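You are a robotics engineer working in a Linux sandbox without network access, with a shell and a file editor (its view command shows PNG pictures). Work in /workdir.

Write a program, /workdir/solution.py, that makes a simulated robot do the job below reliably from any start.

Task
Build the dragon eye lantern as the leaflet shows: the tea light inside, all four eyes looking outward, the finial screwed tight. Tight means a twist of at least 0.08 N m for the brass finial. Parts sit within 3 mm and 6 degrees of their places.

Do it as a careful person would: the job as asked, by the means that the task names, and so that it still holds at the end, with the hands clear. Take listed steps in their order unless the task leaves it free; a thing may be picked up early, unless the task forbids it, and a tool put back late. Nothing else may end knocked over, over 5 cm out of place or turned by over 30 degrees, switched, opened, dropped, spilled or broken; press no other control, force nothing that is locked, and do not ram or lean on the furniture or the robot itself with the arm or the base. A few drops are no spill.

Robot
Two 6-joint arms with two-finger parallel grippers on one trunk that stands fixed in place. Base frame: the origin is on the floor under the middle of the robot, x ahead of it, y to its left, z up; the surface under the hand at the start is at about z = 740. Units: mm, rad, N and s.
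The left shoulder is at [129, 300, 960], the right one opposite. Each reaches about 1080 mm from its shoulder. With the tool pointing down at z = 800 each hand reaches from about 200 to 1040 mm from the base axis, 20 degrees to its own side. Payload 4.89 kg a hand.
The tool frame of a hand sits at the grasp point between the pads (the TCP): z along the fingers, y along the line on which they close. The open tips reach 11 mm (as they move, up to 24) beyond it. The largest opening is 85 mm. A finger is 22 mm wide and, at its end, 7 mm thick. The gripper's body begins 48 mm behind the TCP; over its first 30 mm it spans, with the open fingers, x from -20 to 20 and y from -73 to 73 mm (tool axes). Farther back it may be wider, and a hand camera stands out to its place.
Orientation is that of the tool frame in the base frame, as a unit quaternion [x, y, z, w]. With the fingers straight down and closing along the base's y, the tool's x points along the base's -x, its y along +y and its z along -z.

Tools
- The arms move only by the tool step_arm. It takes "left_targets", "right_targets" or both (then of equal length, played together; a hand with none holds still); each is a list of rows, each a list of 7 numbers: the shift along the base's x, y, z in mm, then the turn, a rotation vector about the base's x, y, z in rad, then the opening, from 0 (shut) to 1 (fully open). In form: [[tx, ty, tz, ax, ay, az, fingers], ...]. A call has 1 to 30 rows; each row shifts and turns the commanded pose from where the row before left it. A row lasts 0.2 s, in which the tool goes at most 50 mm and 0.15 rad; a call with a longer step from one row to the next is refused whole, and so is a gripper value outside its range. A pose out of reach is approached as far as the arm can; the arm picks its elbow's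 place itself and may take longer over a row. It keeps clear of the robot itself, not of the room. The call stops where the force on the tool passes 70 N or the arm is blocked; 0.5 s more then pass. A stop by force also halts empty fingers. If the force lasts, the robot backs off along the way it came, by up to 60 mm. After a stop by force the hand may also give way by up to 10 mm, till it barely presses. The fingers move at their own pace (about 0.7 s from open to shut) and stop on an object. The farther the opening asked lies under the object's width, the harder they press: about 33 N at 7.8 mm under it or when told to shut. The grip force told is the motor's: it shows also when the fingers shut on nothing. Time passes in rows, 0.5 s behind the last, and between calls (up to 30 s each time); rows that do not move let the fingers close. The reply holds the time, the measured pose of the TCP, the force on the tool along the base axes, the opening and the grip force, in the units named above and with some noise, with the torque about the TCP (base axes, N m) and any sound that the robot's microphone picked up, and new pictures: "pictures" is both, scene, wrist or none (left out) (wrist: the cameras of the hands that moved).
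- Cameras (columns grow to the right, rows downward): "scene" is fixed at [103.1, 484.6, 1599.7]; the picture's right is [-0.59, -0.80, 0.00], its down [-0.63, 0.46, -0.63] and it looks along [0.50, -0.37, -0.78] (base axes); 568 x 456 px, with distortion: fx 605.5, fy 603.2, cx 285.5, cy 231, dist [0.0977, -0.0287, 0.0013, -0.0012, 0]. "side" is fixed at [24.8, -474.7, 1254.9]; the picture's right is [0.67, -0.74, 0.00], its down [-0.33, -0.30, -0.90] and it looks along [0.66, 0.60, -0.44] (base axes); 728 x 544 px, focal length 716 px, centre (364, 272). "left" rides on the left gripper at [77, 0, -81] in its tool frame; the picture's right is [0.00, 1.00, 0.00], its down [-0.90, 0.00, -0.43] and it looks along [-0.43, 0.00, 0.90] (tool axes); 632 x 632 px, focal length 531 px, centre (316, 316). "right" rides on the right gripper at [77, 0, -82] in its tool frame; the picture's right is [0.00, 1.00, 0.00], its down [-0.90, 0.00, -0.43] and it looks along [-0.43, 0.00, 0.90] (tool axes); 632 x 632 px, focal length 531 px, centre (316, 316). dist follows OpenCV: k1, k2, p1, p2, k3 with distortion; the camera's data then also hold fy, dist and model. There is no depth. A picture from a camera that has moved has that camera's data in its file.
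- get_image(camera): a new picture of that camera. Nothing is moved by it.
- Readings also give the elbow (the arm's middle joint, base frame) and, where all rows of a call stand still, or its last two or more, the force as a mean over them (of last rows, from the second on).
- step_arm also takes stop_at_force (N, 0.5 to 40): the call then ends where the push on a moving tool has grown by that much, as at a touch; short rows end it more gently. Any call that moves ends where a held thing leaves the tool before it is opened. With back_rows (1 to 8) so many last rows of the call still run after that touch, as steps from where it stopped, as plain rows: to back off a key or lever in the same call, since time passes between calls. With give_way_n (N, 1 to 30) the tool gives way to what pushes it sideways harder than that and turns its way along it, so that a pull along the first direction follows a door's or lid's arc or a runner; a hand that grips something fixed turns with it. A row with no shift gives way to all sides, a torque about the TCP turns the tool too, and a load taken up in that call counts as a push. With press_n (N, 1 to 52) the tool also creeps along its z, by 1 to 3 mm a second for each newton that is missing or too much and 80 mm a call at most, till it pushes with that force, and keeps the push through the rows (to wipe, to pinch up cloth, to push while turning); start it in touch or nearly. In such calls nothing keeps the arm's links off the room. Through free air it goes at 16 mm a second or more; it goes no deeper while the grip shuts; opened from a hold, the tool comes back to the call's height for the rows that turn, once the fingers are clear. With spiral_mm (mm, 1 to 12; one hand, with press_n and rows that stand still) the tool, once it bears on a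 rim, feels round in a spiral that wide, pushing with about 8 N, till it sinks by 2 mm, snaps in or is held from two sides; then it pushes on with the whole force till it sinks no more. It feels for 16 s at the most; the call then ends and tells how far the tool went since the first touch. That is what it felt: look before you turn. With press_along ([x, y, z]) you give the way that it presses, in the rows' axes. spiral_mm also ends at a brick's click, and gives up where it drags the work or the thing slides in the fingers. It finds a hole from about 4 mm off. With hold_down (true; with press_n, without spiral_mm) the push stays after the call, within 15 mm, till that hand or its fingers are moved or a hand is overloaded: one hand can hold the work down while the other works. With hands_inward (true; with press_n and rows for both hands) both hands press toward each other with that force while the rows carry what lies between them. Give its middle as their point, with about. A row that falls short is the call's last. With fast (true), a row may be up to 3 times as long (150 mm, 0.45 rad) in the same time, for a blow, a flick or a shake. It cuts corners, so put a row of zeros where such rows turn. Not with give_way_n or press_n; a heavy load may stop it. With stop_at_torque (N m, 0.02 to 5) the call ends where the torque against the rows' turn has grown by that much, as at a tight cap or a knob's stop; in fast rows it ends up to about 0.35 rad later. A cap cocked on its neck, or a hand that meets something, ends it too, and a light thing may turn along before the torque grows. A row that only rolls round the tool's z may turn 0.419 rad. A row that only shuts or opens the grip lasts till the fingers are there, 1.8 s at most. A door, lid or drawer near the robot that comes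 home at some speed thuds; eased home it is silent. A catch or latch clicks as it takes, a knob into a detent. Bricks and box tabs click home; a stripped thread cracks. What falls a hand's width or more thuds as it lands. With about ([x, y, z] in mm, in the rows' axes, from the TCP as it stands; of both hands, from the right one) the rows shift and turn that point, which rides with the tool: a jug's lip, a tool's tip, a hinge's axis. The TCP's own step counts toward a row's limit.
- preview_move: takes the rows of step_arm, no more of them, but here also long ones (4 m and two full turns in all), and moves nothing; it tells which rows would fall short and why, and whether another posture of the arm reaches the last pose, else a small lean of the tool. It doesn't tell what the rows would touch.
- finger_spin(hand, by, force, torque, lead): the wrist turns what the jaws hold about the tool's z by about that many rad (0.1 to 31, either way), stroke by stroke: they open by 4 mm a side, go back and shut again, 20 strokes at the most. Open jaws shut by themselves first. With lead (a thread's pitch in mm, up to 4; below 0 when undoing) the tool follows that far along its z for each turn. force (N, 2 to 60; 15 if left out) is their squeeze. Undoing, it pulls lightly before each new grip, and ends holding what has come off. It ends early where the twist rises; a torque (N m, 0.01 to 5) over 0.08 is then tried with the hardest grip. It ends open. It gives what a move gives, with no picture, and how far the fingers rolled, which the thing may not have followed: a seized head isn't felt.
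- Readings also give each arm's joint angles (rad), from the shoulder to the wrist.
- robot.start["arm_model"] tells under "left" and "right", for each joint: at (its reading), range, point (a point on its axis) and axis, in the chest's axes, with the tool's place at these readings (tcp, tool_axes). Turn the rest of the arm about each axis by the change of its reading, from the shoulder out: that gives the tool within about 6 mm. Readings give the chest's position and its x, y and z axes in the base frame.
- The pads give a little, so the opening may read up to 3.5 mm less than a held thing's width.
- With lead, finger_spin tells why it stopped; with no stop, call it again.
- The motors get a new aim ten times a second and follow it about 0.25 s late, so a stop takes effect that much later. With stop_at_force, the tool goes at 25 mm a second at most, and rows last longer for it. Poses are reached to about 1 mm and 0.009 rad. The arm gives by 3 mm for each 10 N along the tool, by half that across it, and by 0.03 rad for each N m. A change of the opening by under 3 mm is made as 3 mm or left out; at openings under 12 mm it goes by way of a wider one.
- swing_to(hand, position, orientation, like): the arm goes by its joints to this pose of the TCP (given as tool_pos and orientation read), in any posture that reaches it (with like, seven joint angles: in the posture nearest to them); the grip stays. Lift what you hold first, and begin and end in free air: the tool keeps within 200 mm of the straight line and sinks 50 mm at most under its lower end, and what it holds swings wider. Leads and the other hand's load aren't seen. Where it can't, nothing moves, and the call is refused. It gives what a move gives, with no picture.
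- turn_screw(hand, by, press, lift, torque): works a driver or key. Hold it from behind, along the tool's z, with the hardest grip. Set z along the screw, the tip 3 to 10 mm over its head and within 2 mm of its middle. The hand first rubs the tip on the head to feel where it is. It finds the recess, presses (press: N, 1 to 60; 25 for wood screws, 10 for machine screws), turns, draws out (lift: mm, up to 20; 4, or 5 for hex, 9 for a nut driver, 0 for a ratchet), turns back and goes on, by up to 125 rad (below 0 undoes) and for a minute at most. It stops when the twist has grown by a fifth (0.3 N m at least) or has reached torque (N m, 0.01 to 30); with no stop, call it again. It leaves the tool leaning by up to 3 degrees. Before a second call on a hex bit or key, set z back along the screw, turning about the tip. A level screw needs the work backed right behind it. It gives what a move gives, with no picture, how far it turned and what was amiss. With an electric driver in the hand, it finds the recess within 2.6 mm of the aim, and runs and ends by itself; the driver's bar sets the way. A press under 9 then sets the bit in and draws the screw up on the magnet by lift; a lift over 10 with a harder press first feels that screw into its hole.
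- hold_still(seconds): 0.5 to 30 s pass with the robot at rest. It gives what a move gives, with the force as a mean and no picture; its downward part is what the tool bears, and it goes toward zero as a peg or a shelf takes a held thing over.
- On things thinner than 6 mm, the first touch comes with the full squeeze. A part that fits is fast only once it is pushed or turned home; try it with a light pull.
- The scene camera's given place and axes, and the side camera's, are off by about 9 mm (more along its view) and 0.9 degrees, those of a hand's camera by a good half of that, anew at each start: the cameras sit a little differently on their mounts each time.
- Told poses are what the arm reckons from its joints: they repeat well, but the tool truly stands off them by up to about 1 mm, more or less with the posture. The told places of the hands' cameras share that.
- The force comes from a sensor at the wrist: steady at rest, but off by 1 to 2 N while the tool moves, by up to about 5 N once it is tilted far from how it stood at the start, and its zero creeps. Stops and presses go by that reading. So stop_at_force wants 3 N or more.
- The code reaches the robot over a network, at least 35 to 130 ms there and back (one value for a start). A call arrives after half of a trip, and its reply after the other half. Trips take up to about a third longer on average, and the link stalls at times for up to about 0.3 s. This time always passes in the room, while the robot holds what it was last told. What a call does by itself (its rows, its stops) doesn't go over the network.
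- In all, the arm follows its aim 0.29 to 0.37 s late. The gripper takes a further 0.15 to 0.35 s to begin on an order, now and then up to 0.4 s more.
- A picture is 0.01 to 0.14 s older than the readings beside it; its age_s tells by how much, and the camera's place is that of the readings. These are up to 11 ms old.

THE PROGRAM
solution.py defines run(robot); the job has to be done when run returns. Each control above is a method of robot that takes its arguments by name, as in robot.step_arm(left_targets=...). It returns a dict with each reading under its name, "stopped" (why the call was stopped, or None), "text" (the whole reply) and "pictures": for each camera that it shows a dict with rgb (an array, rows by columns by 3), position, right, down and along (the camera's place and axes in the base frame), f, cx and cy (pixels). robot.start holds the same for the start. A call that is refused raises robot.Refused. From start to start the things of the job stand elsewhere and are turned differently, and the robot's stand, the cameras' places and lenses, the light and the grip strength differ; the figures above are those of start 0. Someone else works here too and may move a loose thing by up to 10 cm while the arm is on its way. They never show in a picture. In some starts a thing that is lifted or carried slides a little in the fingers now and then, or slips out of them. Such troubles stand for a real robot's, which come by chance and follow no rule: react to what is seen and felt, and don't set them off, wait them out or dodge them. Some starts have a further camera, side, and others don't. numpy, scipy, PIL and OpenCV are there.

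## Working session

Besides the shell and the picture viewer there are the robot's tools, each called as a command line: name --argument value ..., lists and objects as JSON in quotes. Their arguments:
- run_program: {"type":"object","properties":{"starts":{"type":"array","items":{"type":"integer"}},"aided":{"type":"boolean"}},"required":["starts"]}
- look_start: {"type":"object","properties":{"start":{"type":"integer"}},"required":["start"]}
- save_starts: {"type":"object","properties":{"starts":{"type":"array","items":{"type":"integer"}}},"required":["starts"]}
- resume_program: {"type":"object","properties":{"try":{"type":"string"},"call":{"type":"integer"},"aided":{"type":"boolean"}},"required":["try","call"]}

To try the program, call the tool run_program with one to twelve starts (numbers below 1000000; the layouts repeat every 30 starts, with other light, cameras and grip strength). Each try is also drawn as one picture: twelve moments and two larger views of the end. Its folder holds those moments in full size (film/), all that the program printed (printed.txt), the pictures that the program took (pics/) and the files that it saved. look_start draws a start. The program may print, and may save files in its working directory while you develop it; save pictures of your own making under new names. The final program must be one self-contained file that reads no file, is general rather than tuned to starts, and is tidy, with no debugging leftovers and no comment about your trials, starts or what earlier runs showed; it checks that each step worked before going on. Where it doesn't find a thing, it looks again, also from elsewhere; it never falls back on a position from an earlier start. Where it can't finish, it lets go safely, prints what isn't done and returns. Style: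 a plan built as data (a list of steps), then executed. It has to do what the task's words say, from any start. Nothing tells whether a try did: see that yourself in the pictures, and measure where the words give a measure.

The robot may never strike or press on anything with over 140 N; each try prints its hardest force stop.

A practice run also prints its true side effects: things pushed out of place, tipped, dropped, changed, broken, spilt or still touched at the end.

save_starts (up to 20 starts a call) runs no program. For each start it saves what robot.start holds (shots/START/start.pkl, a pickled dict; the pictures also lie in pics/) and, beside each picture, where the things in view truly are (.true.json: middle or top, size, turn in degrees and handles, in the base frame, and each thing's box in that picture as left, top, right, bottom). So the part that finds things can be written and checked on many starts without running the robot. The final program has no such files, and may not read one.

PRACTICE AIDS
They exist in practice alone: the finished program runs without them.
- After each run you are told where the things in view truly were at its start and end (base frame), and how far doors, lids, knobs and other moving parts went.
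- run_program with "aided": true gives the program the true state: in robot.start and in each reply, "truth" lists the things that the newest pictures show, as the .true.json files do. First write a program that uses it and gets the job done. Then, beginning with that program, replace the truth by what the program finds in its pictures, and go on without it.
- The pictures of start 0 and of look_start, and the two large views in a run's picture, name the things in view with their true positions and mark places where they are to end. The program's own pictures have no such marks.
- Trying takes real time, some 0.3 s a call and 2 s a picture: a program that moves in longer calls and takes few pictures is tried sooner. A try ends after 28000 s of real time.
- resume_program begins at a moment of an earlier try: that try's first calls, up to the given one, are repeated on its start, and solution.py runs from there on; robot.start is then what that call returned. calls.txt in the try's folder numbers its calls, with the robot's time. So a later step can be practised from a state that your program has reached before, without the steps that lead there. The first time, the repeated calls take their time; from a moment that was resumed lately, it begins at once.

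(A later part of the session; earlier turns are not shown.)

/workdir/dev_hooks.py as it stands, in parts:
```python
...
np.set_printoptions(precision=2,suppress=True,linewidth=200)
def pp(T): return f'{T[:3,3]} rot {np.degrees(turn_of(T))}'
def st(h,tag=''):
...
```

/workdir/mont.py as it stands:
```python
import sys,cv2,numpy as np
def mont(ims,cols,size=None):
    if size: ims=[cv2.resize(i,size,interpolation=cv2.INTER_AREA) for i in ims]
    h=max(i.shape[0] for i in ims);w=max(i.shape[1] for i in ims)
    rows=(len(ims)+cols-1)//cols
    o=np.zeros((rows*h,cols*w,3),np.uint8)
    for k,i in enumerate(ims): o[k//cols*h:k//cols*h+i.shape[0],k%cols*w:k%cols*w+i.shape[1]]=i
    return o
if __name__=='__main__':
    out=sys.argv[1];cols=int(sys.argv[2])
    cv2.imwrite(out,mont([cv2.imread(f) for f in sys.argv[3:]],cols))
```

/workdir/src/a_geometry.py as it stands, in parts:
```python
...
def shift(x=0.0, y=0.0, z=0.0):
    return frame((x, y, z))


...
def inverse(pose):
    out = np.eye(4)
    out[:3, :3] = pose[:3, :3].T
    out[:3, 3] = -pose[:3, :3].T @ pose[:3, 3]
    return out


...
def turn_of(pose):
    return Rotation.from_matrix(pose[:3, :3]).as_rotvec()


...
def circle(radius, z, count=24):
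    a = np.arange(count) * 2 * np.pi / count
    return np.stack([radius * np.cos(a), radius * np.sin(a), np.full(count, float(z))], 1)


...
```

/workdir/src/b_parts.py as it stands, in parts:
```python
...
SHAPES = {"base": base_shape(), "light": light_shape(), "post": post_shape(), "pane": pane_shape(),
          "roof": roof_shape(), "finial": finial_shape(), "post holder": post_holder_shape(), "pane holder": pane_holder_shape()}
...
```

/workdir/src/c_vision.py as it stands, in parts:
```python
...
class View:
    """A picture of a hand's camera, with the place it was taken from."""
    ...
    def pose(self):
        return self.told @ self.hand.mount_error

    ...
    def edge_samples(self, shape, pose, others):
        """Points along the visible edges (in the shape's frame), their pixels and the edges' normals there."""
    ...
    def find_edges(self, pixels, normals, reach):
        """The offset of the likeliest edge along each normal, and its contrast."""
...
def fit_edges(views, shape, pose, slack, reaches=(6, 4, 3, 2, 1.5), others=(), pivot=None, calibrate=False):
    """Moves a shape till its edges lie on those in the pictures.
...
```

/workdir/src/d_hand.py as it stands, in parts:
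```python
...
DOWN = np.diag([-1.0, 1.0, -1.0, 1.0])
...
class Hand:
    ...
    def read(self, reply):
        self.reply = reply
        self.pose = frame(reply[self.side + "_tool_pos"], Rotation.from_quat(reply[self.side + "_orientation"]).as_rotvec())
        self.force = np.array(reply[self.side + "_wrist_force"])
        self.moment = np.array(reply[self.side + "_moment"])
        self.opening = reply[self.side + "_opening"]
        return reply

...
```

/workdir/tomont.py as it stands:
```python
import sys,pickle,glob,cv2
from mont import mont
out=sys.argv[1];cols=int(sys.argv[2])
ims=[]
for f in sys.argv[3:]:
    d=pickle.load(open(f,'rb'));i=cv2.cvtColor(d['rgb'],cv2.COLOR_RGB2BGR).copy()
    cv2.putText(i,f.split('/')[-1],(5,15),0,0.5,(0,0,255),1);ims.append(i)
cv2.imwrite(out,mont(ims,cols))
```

View /workdir/v/a.png

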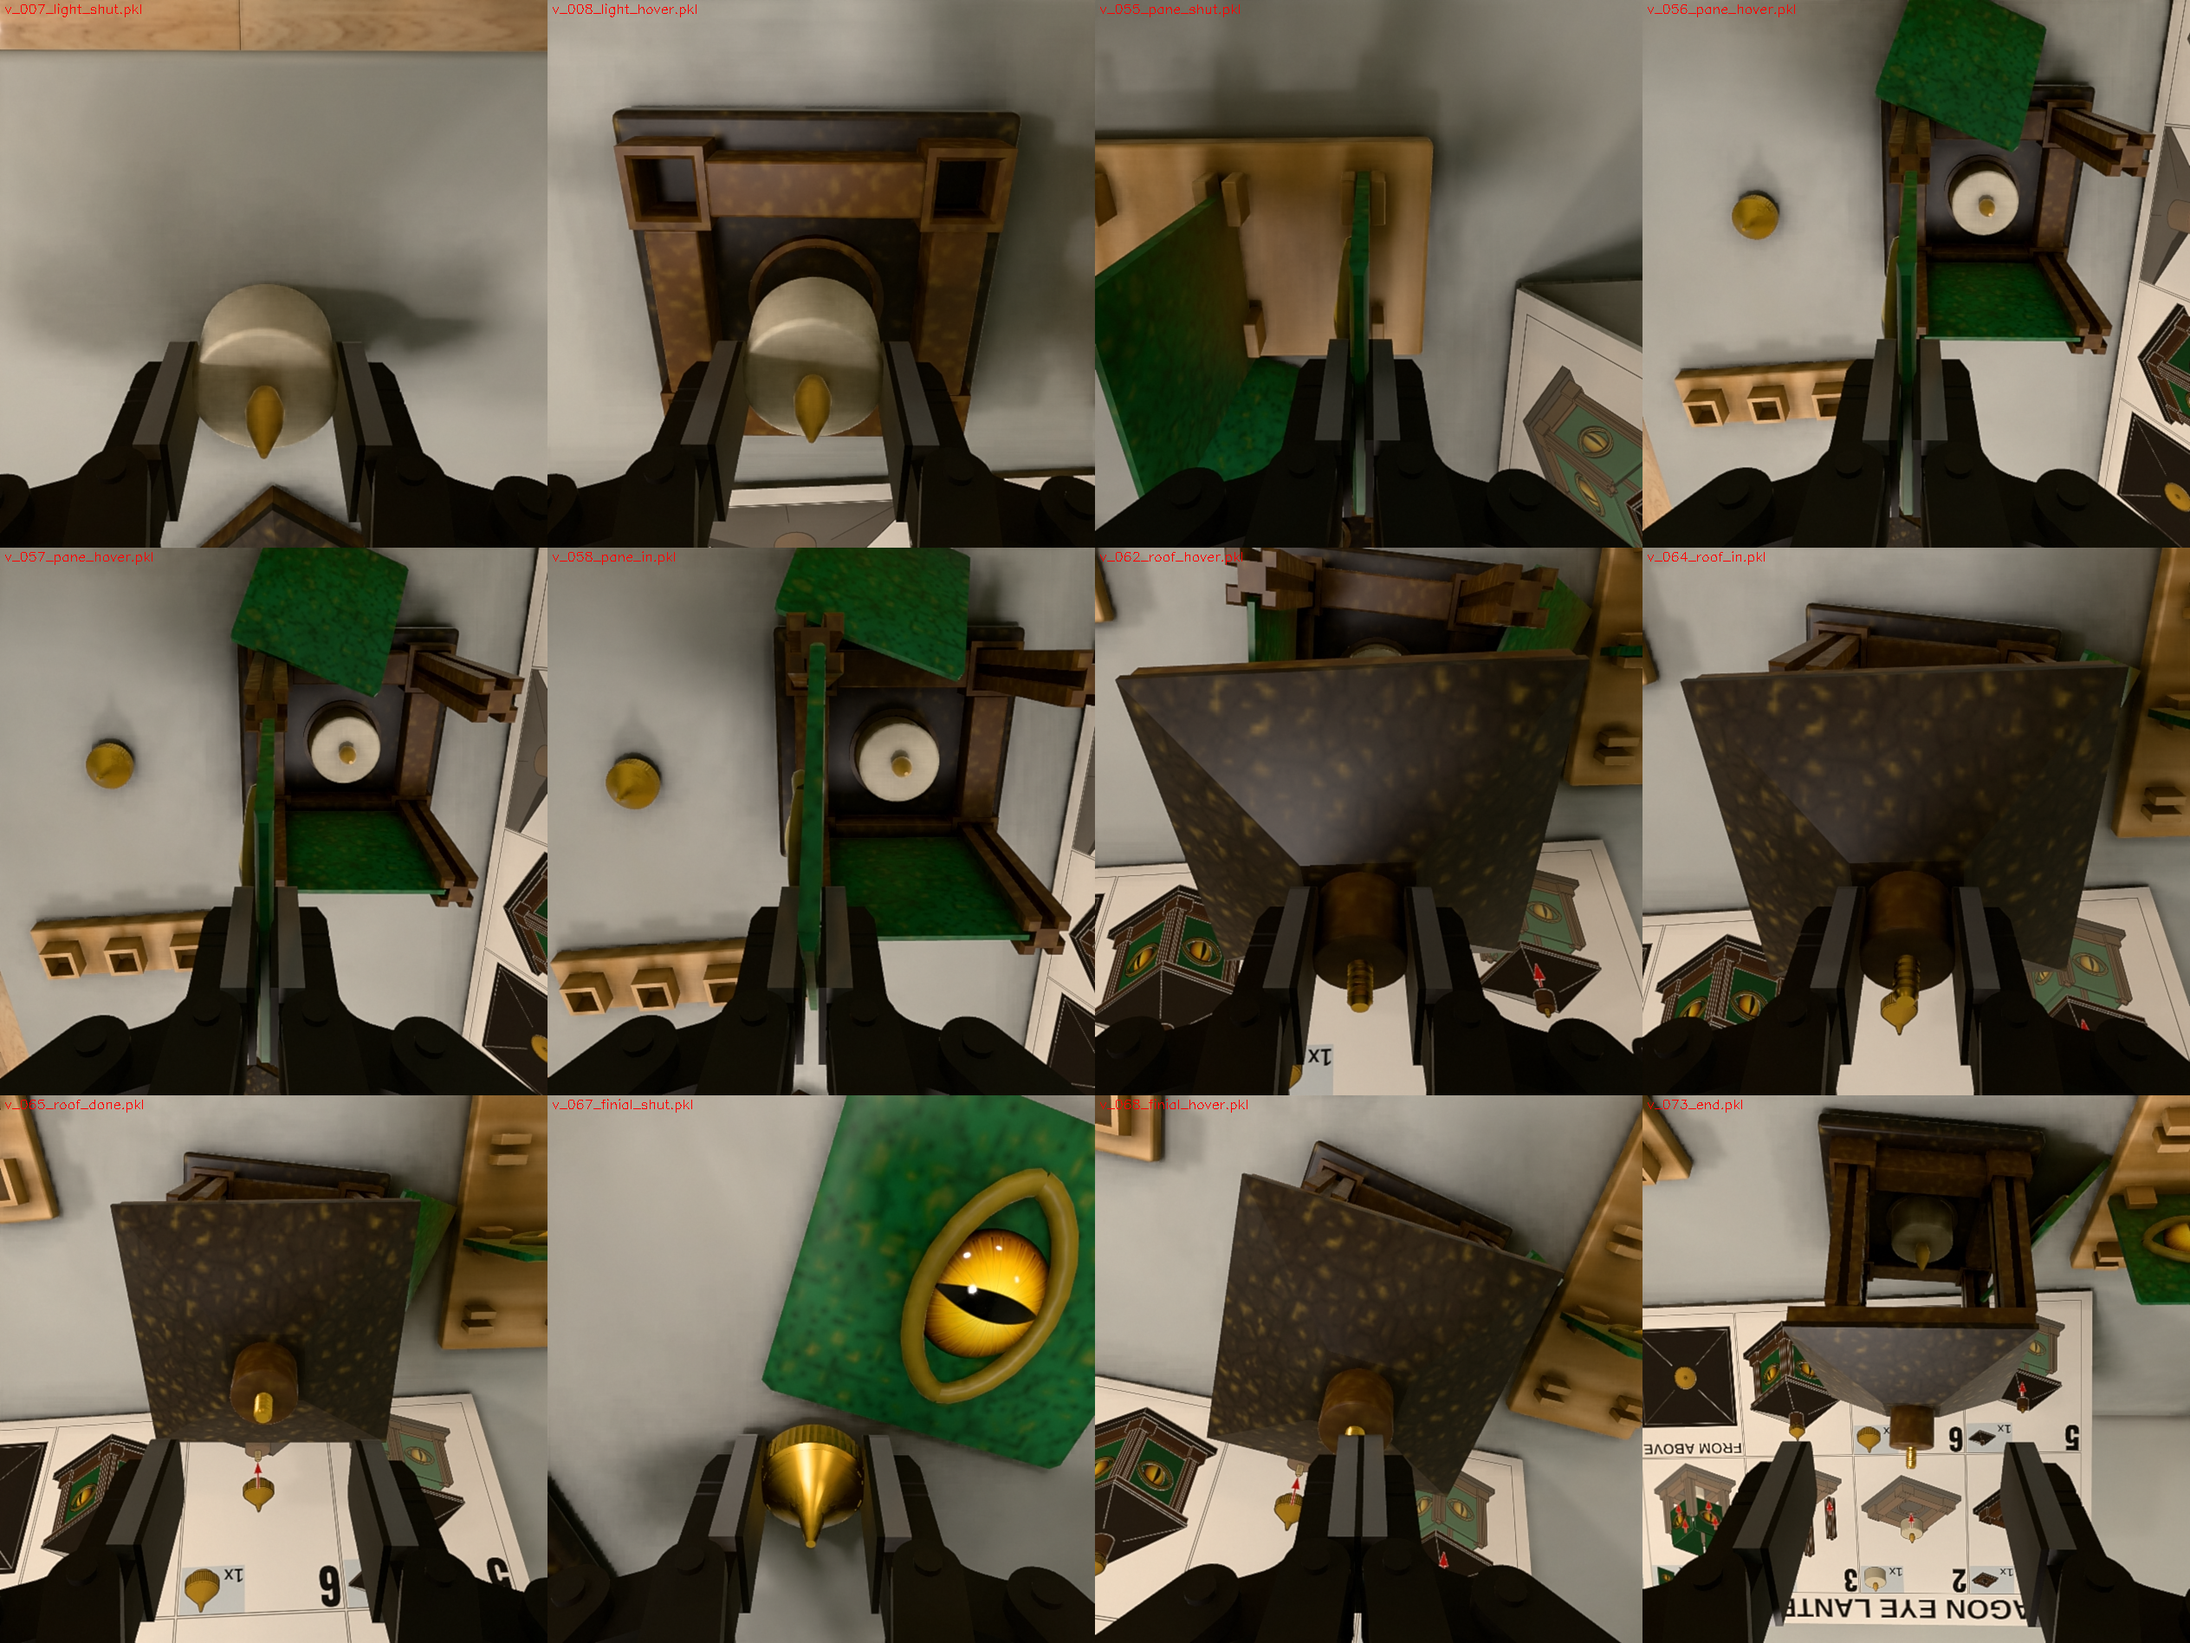

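```bash
cd /workdir && cat > off.py <<'E'
# dev-only: load the sources and saved views offline
import pickle,glob,sys,time
for f in sorted(glob.glob('/workdir/src/[a-z]_*.py')): exec(open(f).read())
from mont import mont
np.set_printoptions(precision=2,suppress=True,linewidth=200)
def pp(T): return f'{T[:3,3]} rot {np.degrees(turn_of(T))}'
class FakeHand: pass
def load(run,n,hand=None):
    f=glob.glob(f'/workdir/runs/{run:03d}_*/v_{n:03d}_*')[0] if isinstance(run,int) else glob.glob(f'{run}/v_{n:03d}_*')[0]
    d=pickle.load(open(f,'rb'))
    if 'jpg' in d: d['rgb']=cv2.imdecode(d['jpg'],1)
    h=hand
    if h is None: h=FakeHand();h.mount=d['mount'];h.mount_error=d['err']
    h.opening=d['w'];v=View(h,d);v.d=d;v.name=f.split('/')[-1];return v
def overlay(v,items,k=2,crop=None,others=()):
    im=cv2.resize((255*(v.image[...,::-1]/255)**.7).astype(np.uint8),None,fx=k,fy=k,interpolation=cv2.INTER_CUBIC)
    for sh,T in items:
        pts,px,n=v.edge_samples(sh,T,others)
        if not len(pts): continue
        off,c=v.find_edges(px,n,1.5)
        for a,o,cc in zip(px,off,c): cv2.circle(im,tuple(np.round(((a+.5)*k-.5)*8).astype(int)),8,(0,255,0) if abs(o)<.8 and cc>6 else (0,0,255),-1,cv2.LINE_AA,3)
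    cv2.putText(im,v.name,(5,15),0,0.5,(0,0,255),1)
    return im if crop is None else im[crop[1]*k:crop[3]*k,crop[0]*k:crop[2]*k]
E
python - <<'E'
exec(open('/workdir/off.py').read())
ims=[]
for n in (37,38,55,56,57):
    v=load(7,n);held=DOWN@shift(z=-88)
    t=time.time()
    best=[]
    for dx in(-3,0,3):
      for dz in (0,4,8):
        f=fit_edges([v],SHAPES['pane'],v.tool@shift(dx,0,dz)@held,[3,.3,3,.004,.05,.004],pivot=v.tool)
        print(n,dx,dz,pp(inverse(v.tool)@f.pose@inverse(held)),round(f.match,3),f.samples);best.append(f)
    f=max(best,key=lambda f:f.match);print(time.time()-t)
    ims.append(overlay(v,[(SHAPES['pane'],f.pose)],3,(250,170,370,632)))
cv2.imwrite('v/a.png',np.concatenate(ims,1))
E
```

```text
37 -3 0 [-2.9  -0.43 -0.78] rot [ 0.01 -0.04  0.  ] 0.43 152
37 -3 4 [-2.81 -0.44  3.17] rot [ 0.02 -0.72  0.06] 0.463 150
37 -3 8 [-3.29 -0.47  7.24] rot [ 0.05 -0.24  0.07] 0.393 149
37 0 0 [ 0.92 -0.49 -0.59] rot [ 0.02  0.78 -0.1 ] 0.646 156
37 0 4 [-0.59 -0.49  1.66] rot [ 0.04 -0.86 -0.07] 0.55 152
37 0 8 [-0.71 -0.28  7.4 ] rot [ 0.03 -0.14  0.02] 0.113 148
37 3 0 [ 1.62 -0.47 -1.58] rot [ 0.03  1.47 -0.08] 0.645 158
37 3 4 [2.78 0.13 4.26] rot [-0.05 -0.68  0.04] 0.246 156
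37 3 8 [2.58 0.16 8.14] rot [-0.05 -0.52  0.05] 0.259 152
0.07931804656982422
38 -3 0 [-1.99 -0.33 -0.71] rot [ 0.01  0.91 -0.09] 0.747 147
38 -3 4 [-0.89 -0.38  1.87] rot [ 0.04 -0.71 -0.1 ] 0.818 145
38 -3 8 [-2.94 -0.36  7.11] rot [ 0.06  0.93 -0.05] 0.679 142
38 0 0 [ 0.31 -0.37  0.34] rot [-0.08  0.12 -0.09] 0.877 147
38 0 4 [-0.62 -0.39  2.19] rot [-0.03  0.16 -0.07] 0.872 146
38 0 8 [-0.1  -0.27  7.32] rot [ 0.02  0.2  -0.06] 0.487 139
38 3 0 [ 0.71 -0.35 -0.24] rot [-0.08  0.51 -0.08] 0.906 147
38 3 4 [ 1.62 -0.27  3.24] rot [ 0.01 -0.83 -0.01] 0.602 143
38 3 8 [ 2.09 -0.18  7.8 ] rot [ 0.03 -0.77 -0.03] 0.393 134
0.07783269882202148
55 -3 0 [-0.64 -0.38  0.8 ] rot [ 0.08  1.29 -0.11] 0.745 150
55 -3 4 [-2.63 -0.39  2.91] rot [ 0.08  0.38 -0.1 ] 0.585 148
55 -3 8 [-1.91 -0.39  7.7 ] rot [ 0.11  1.09 -0.09] 0.56 143
55 0 0 [ 1.47 -0.38  0.06] rot [ 0.04  0.14 -0.13] 0.84 149
55 0 4 [ 0.42 -0.4   2.64] rot [ 0.07  0.51 -0.11] 0.793 148
55 0 8 [-1.22 -0.39  6.32] rot [ 0.1   1.09 -0.1 ] 0.578 144
55 3 0 [ 1.98 -0.36 -0.53] rot [-0.01  0.45 -0.13] 0.823 148
55 3 4 [ 2.03 -0.39  2.79] rot [ 0.05 -0.55 -0.11] 0.671 146
55 3 8 [ 2.11 -0.39  7.35] rot [ 0.06 -0.59 -0.08] 0.577 141
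0.08073949813842773
56 -3 0 [-1.3  -0.32 -0.39] rot [-0.02  1.39 -0.08] 0.775 149
56 -3 4 [-2.49 -0.34  2.76] rot [ 0.01  0.44 -0.04] 0.619 147
56 -3 8 [-1.97 -0.38  7.76] rot [ 0.05  1.06 -0.05] 0.666 143
56 0 0 [ 1.88 -0.34 -0.39] rot [-0.07  0.35 -0.12] 0.953 148
56 0 4 [ 0.61 -0.36  2.43] rot [-0.02  0.87 -0.09] 0.878 146
56 0 8 [-1.12 -0.38  6.18] rot [ 0.05  1.3  -0.08] 0.687 144
56 3 0 [ 2.13 -0.33 -0.76] rot [-0.08  0.59 -0.11] 0.948 148
56 3 4 [ 1.26 -0.35  1.05] rot [-0.06  0.68 -0.11] 0.939 148
56 3 8 [ 2.67 -0.34  7.57] rot [-0.   -0.32  0.01] 0.557 141
0.07974028587341309
57 -3 0 [-1.72 -0.31 -0.95] rot [ 0.06  1.32 -0.11] 0.77 147
57 -3 4 [-1.97 -0.36  2.33] rot [ 0.07  0.51 -0.1 ] 0.751 147
57 -3 8 [-1.78 -0.38  7.51] rot [ 0.09  1.33 -0.07] 0.674 143
57 0 0 [ 1.82 -0.34 -0.3 ] rot [-0.04  0.27 -0.13] 0.956 148
57 0 4 [ 0.5  -0.37  2.55] rot [ 0.02  0.65 -0.11] 0.89 149
57 0 8 [-1.16 -0.38  6.29] rot [ 0.07  1.37 -0.09] 0.674 144
57 3 0 [ 2.13 -0.33 -0.75] rot [-0.05  0.58 -0.12] 0.954 148
57 3 4 [ 1.16 -0.36  1.22] rot [-0.02  0.59 -0.12] 0.931 148
57 3 8 [ 2.65 -0.35  7.51] rot [ 0.01 -0.35 -0.01] 0.639 142
0.0814821720123291
```

View /workdir/v/a.png

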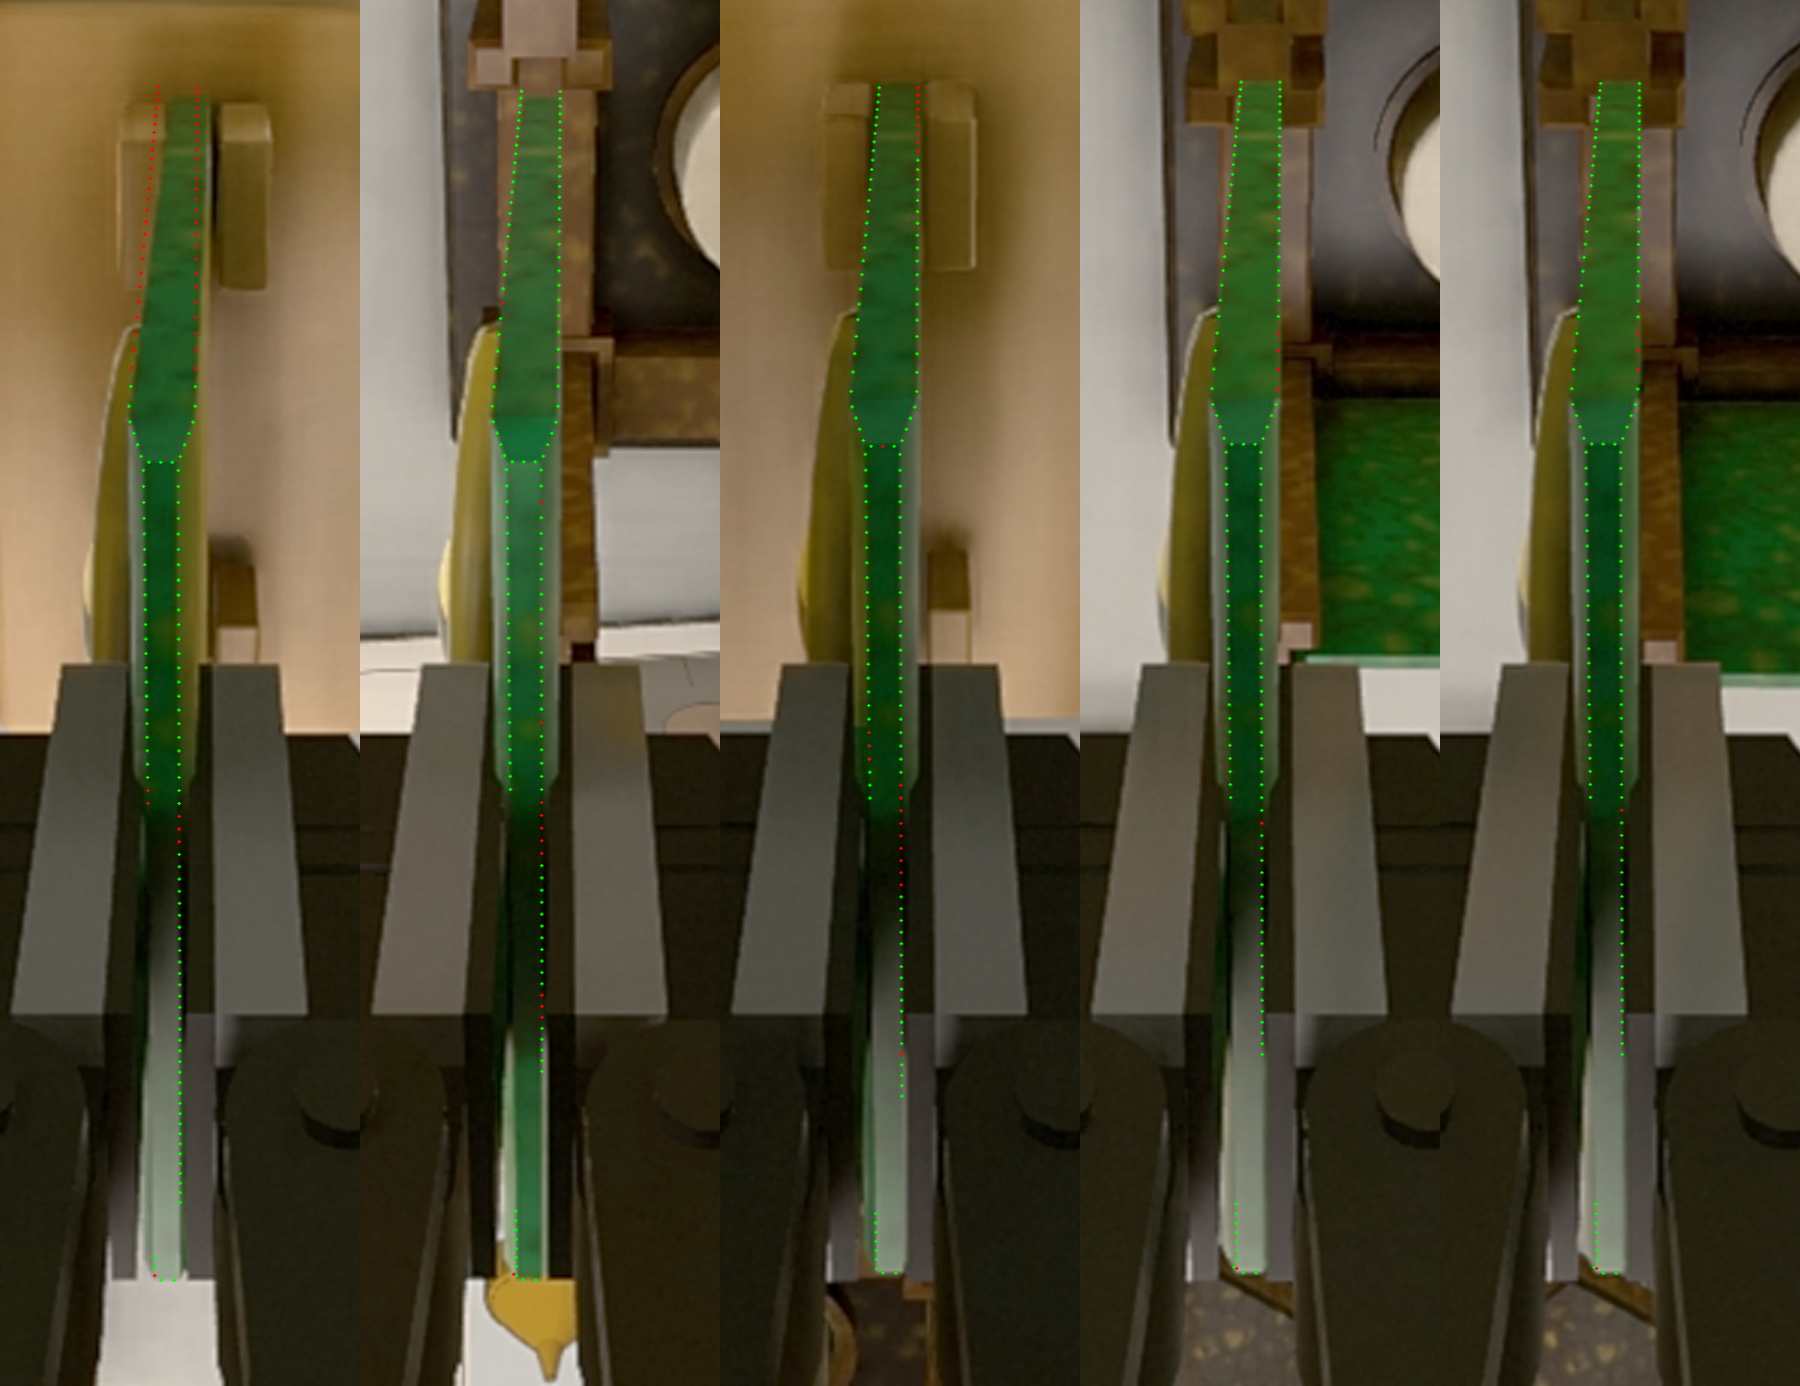

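```bash
cd /workdir && python - <<'E'
import pickle,numpy as np
np.set_printoptions(precision=2,suppress=True,linewidth=200)
for s in (0,7):
    st=pickle.load(open(f'shots/{s}/start.pkl','rb'))
    print(st['chest position'],st['chest axes'])
    for side in('left','right'):
        m=st['arm_model'][side];print(side,{k:v for k,v in m.items() if k!='joints'})
        for j in m['joints']: print('  ',j)
    print(st['left_tool_pos'],st['left_joint angles'],st['left_elbow'])
print([ (pickle.load(open(f'shots/{s}/start.pkl','rb'))['chest position'],pickle.load(open(f'shots/{s}/start.pkl','rb'))['chest axes'][0]) for s in range(0,30,3)])
E
```

```text
[-0.0, -0.1, 959.9] [[1.0, 0.0004, 0.0], [-0.0004, 1.0, 0.0], [0.0, 0.0, 1.0]]
left {'at': [-0.52011, -0.11973, 0.0, 1.85755, 1.73817, 1.57115, -0.51941], 'range': [[-2.96706, 2.96706], [-1.65806, 1.95477], [0.0, 0.0], [0.03491, 2.86234], [-1.15192, 4.76475], [-2.96706, 2.96706], [-3.05433, 3.05433]], 'point': [[60.0, 420.0, 0.0], [128.6, 300.2, 0.0], [128.6, 300.2, 0.0], [19.4, 388.7, 422.0], [354.9, 580.8, 356.8], [418.0, 470.6, 356.8], [504.8, 520.3, 256.8]], 'axis': [[0.0, 0.0, -1.0], [-0.4969, 0.8678, 0.0], [0.0, 0.0, 0.0], [-0.4969, 0.8678, 0.0], [0.4969, -0.8678, 0.0], [0.8678, 0.4969, 0.0004], [-0.0002, -0.0005, 1.0]], 'slides': [False, False, False, False, False, False, False], 'tcp': [504.8, 520.4, 114.8], 'tool_axes': [[-1.0, -0.0007, -0.0002], [-0.0007, 1.0, 0.0005], [0.0002, 0.0005, -1.0]]}Traceback (most recent call last):
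  File "<stdin>", line 8, in <module>
KeyError: 'joints'
```

```bash
cd /workdir && python - <<'E'
exec(open('/workdir/off.py').read())
ims=[]
for run,n,c in ((7,13,(230,230,390,560)),(7,26,(230,230,390,560)),(7,40,(220,100,380,430)),(7,41,(240,130,400,460))):
    v=load(run,n);im=(255*(v.image[c[1]:c[3],c[0]:c[2],::-1]/255)**.5).astype(np.uint8)
    ims.append(cv2.resize(im,None,fx=3.4,fy=3.4,interpolation=cv2.INTER_CUBIC))
cv2.imwrite('v/a.png',np.concatenate(ims,1))
E
python tomont.py v/b.png 2 runs/004_start0/v_03[1-4]*
```

```text
(no output)
```

View /workdir/v/a.png

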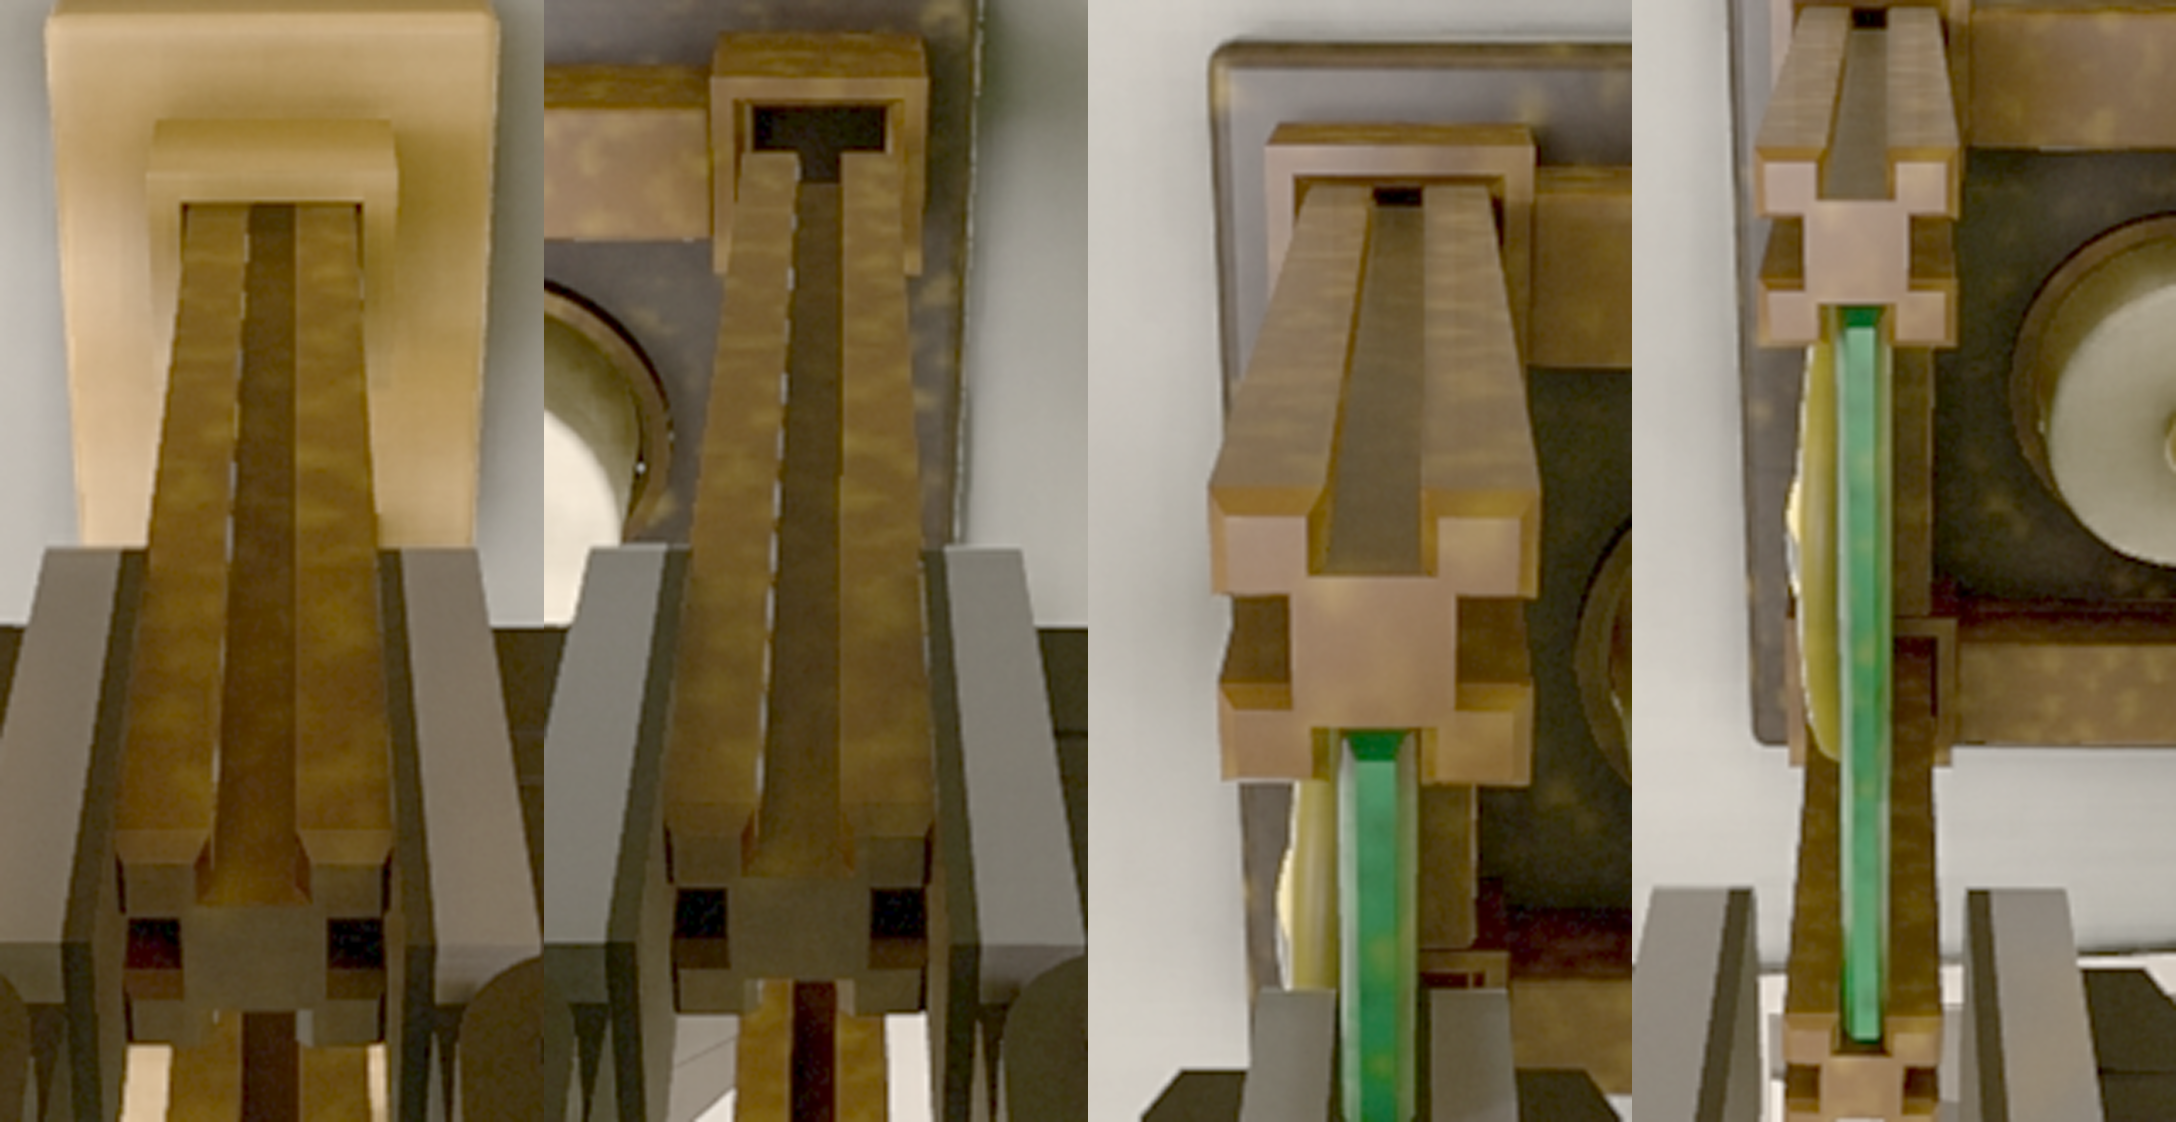

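View /workdir/v/b.png

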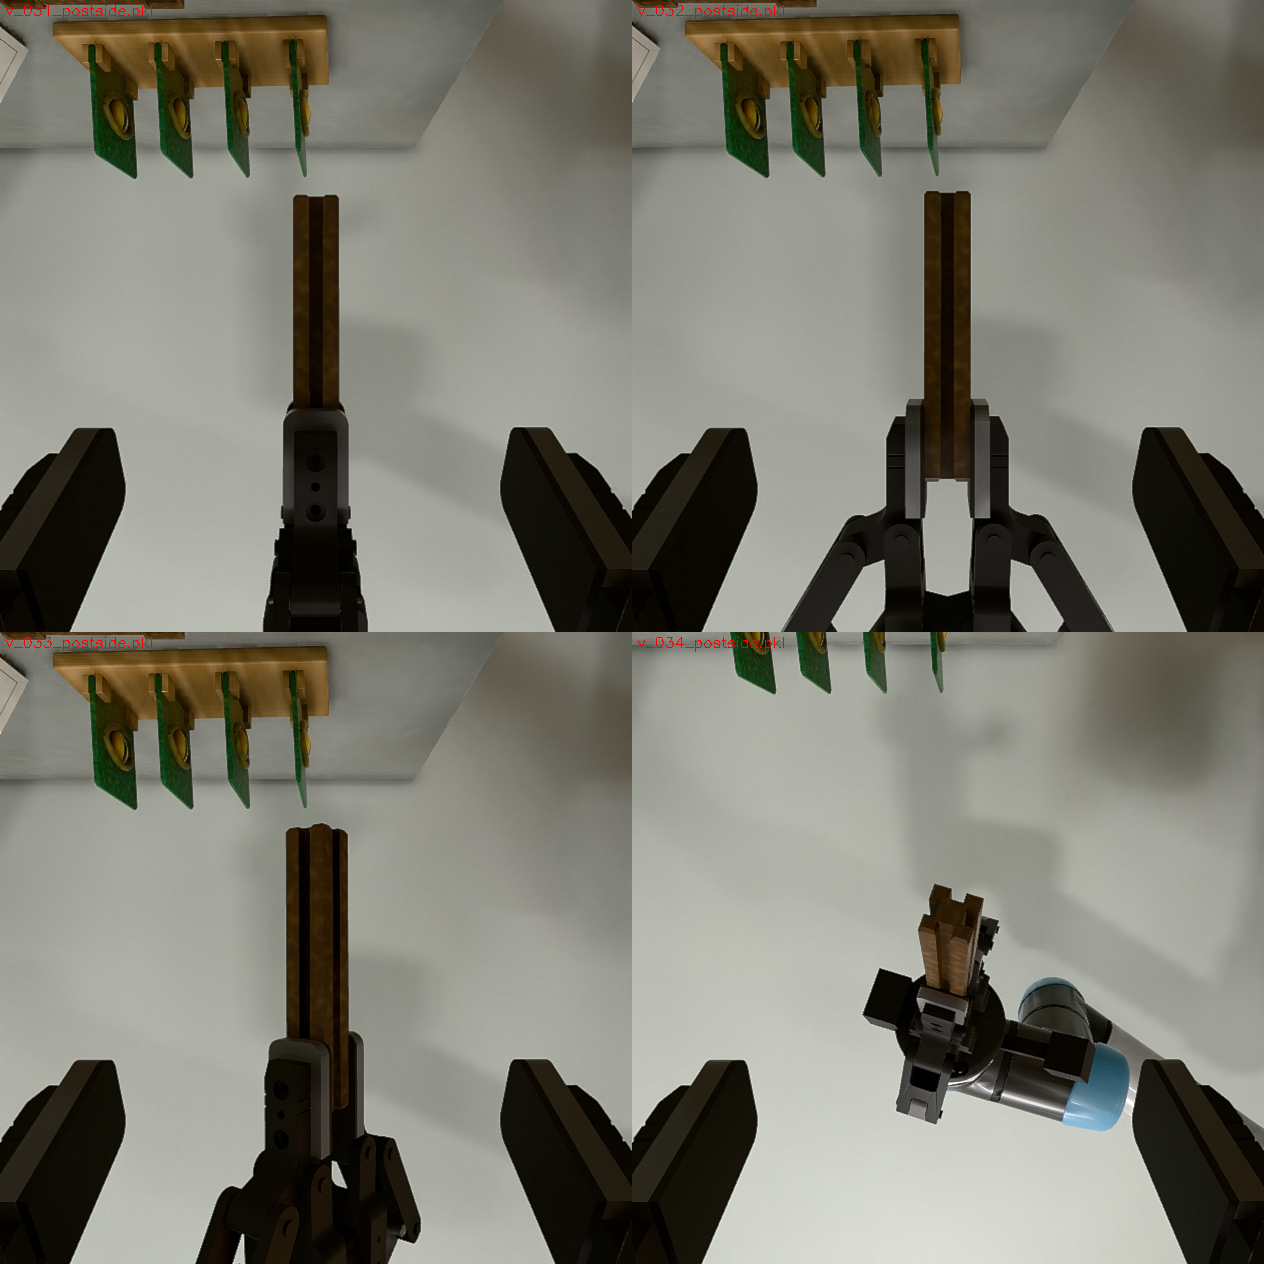

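```bash
cd /workdir && python - <<'E'
exec(open('/workdir/off.py').read())
ims=[]
for run,n,c in ((4,31,(280,180,352,252)),(4,32,(280,180,352,252)),(4,33,(280,180,352,252)),(4,34,(282,245,354,317)),(4,32,(280,430,352,502)),(4,33,(290,430,362,502))):
    v=load(run,n);im=(255*(v.image[c[1]:c[3],c[0]:c[2],::-1]/255)**.5).astype(np.uint8)
    ims.append(cv2.resize(im,None,fx=8,fy=8,interpolation=cv2.INTER_CUBIC))
cv2.imwrite('v/a.png',mont(ims,3))
import pickle
for s in (0,7,13):
    st=pickle.load(open(f'shots/{s}/start.pkl','rb'))
    print(st['chest position'],st['chest axes'][0])
    m=st['arm_model']['right'];print(m['at'],m['range'],m['point'],m['axis'],m['tcp'],m['tool_axes'])
E
```

```text
[-0.0, -0.1, 959.9] [1.0, 0.0004, 0.0]
[0.48223, 0.3447, 0.0, 1.3069, 1.65352, 1.57062, 0.48189] [[-2.96706, 2.96706], [-1.65806, 1.95477], [0.0, 0.0], [0.03491, 2.86234], [-1.15192, 4.76475], [-2.96706, 2.96706], [-3.05433, 3.05433]] [[60.0, -420.0, 0.0], [-4.0, -297.7, 0.0], [-4.0, -297.7, 0.0], [184.0, -347.2, 400.0], [530.1, -166.0, 368.4], [471.2, -53.5, 368.4], [560.0, -7.0, 268.6]] [[0.0, 0.0, 1.0], [-0.4638, 0.886, 0.0], [0.0, 0.0, 0.0], [-0.4638, 0.886, 0.0], [0.4638, -0.886, 0.0], [-0.886, -0.4638, -0.002], [0.0017, 0.001, -1.0]] [560.2, -6.9, 126.5] [[-1.0, -0.0004, -0.0017], [-0.0004, 1.0, 0.001], [0.0017, 0.001, -1.0]]
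[0.2, -0.2, 960.0] [1.0, 0.0004, 0.0]
[0.36041, 0.20822, 0.0, 1.47934, 1.68721, 1.57115, 0.36059] [[-2.96706, 2.96706], [-1.65806, 1.95477], [0.0, 0.0], [0.03491, 2.86234], [-1.15192, 4.76475], [-2.96706, 2.96706], [-3.05433, 3.05433]] [[60.0, -420.0, 0.0], [11.3, -290.9, 0.0], [11.3, -290.9, 0.0], [139.8, -382.5, 415.8], [504.1, -245.2, 370.1], [459.3, -126.3, 370.1], [552.8, -91.1, 270.1]] [[0.0, 0.0, 1.0], [-0.3527, 0.9357, 0.0], [0.0, 0.0, 0.0], [-0.3527, 0.9357, 0.0], [0.3527, -0.9357, 0.0], [-0.9357, -0.3527, 0.0003], [-0.0002, -0.0004, -1.0]] [552.8, -91.1, 128.1] [[-1.0, 0.0002, 0.0002], [0.0002, 1.0, -0.0004], [-0.0002, -0.0004, -1.0]]
[-0.2, 0.1, 959.9] [1.0, 0.0, 0.0]
[0.42412, 0.28362, 0.0, 1.41825, 1.70205, 1.57097, 0.42429] [[-2.96706, 2.96706], [-1.65806, 1.95477], [0.0, 0.0], [0.03491, 2.86234], [-1.15192, 4.76475], [-2.96706, 2.96706], [-3.05433, 3.05433]] [[60.0, -420.0, 0.0], [3.2, -294.2, 0.0], [3.2, -294.2, 0.0], [165.5, -364.7, 408.0], [519.7, -204.7, 356.8], [467.4, -89.0, 356.8], [558.6, -47.8, 256.8]] [[0.0, 0.0, 1.0], [-0.4115, 0.9114, 0.0], [0.0, 0.0, 0.0], [-0.4115, 0.9114, 0.0], [0.4115, -0.9114, 0.0], [-0.9114, -0.4115, -0.0002], [0.0003, 0.0, -1.0]] [558.6, -47.8, 114.8] [[-1.0, 0.0001, -0.0003], [0.0001, 1.0, 0.0], [0.0003, 0.0, -1.0]]
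```

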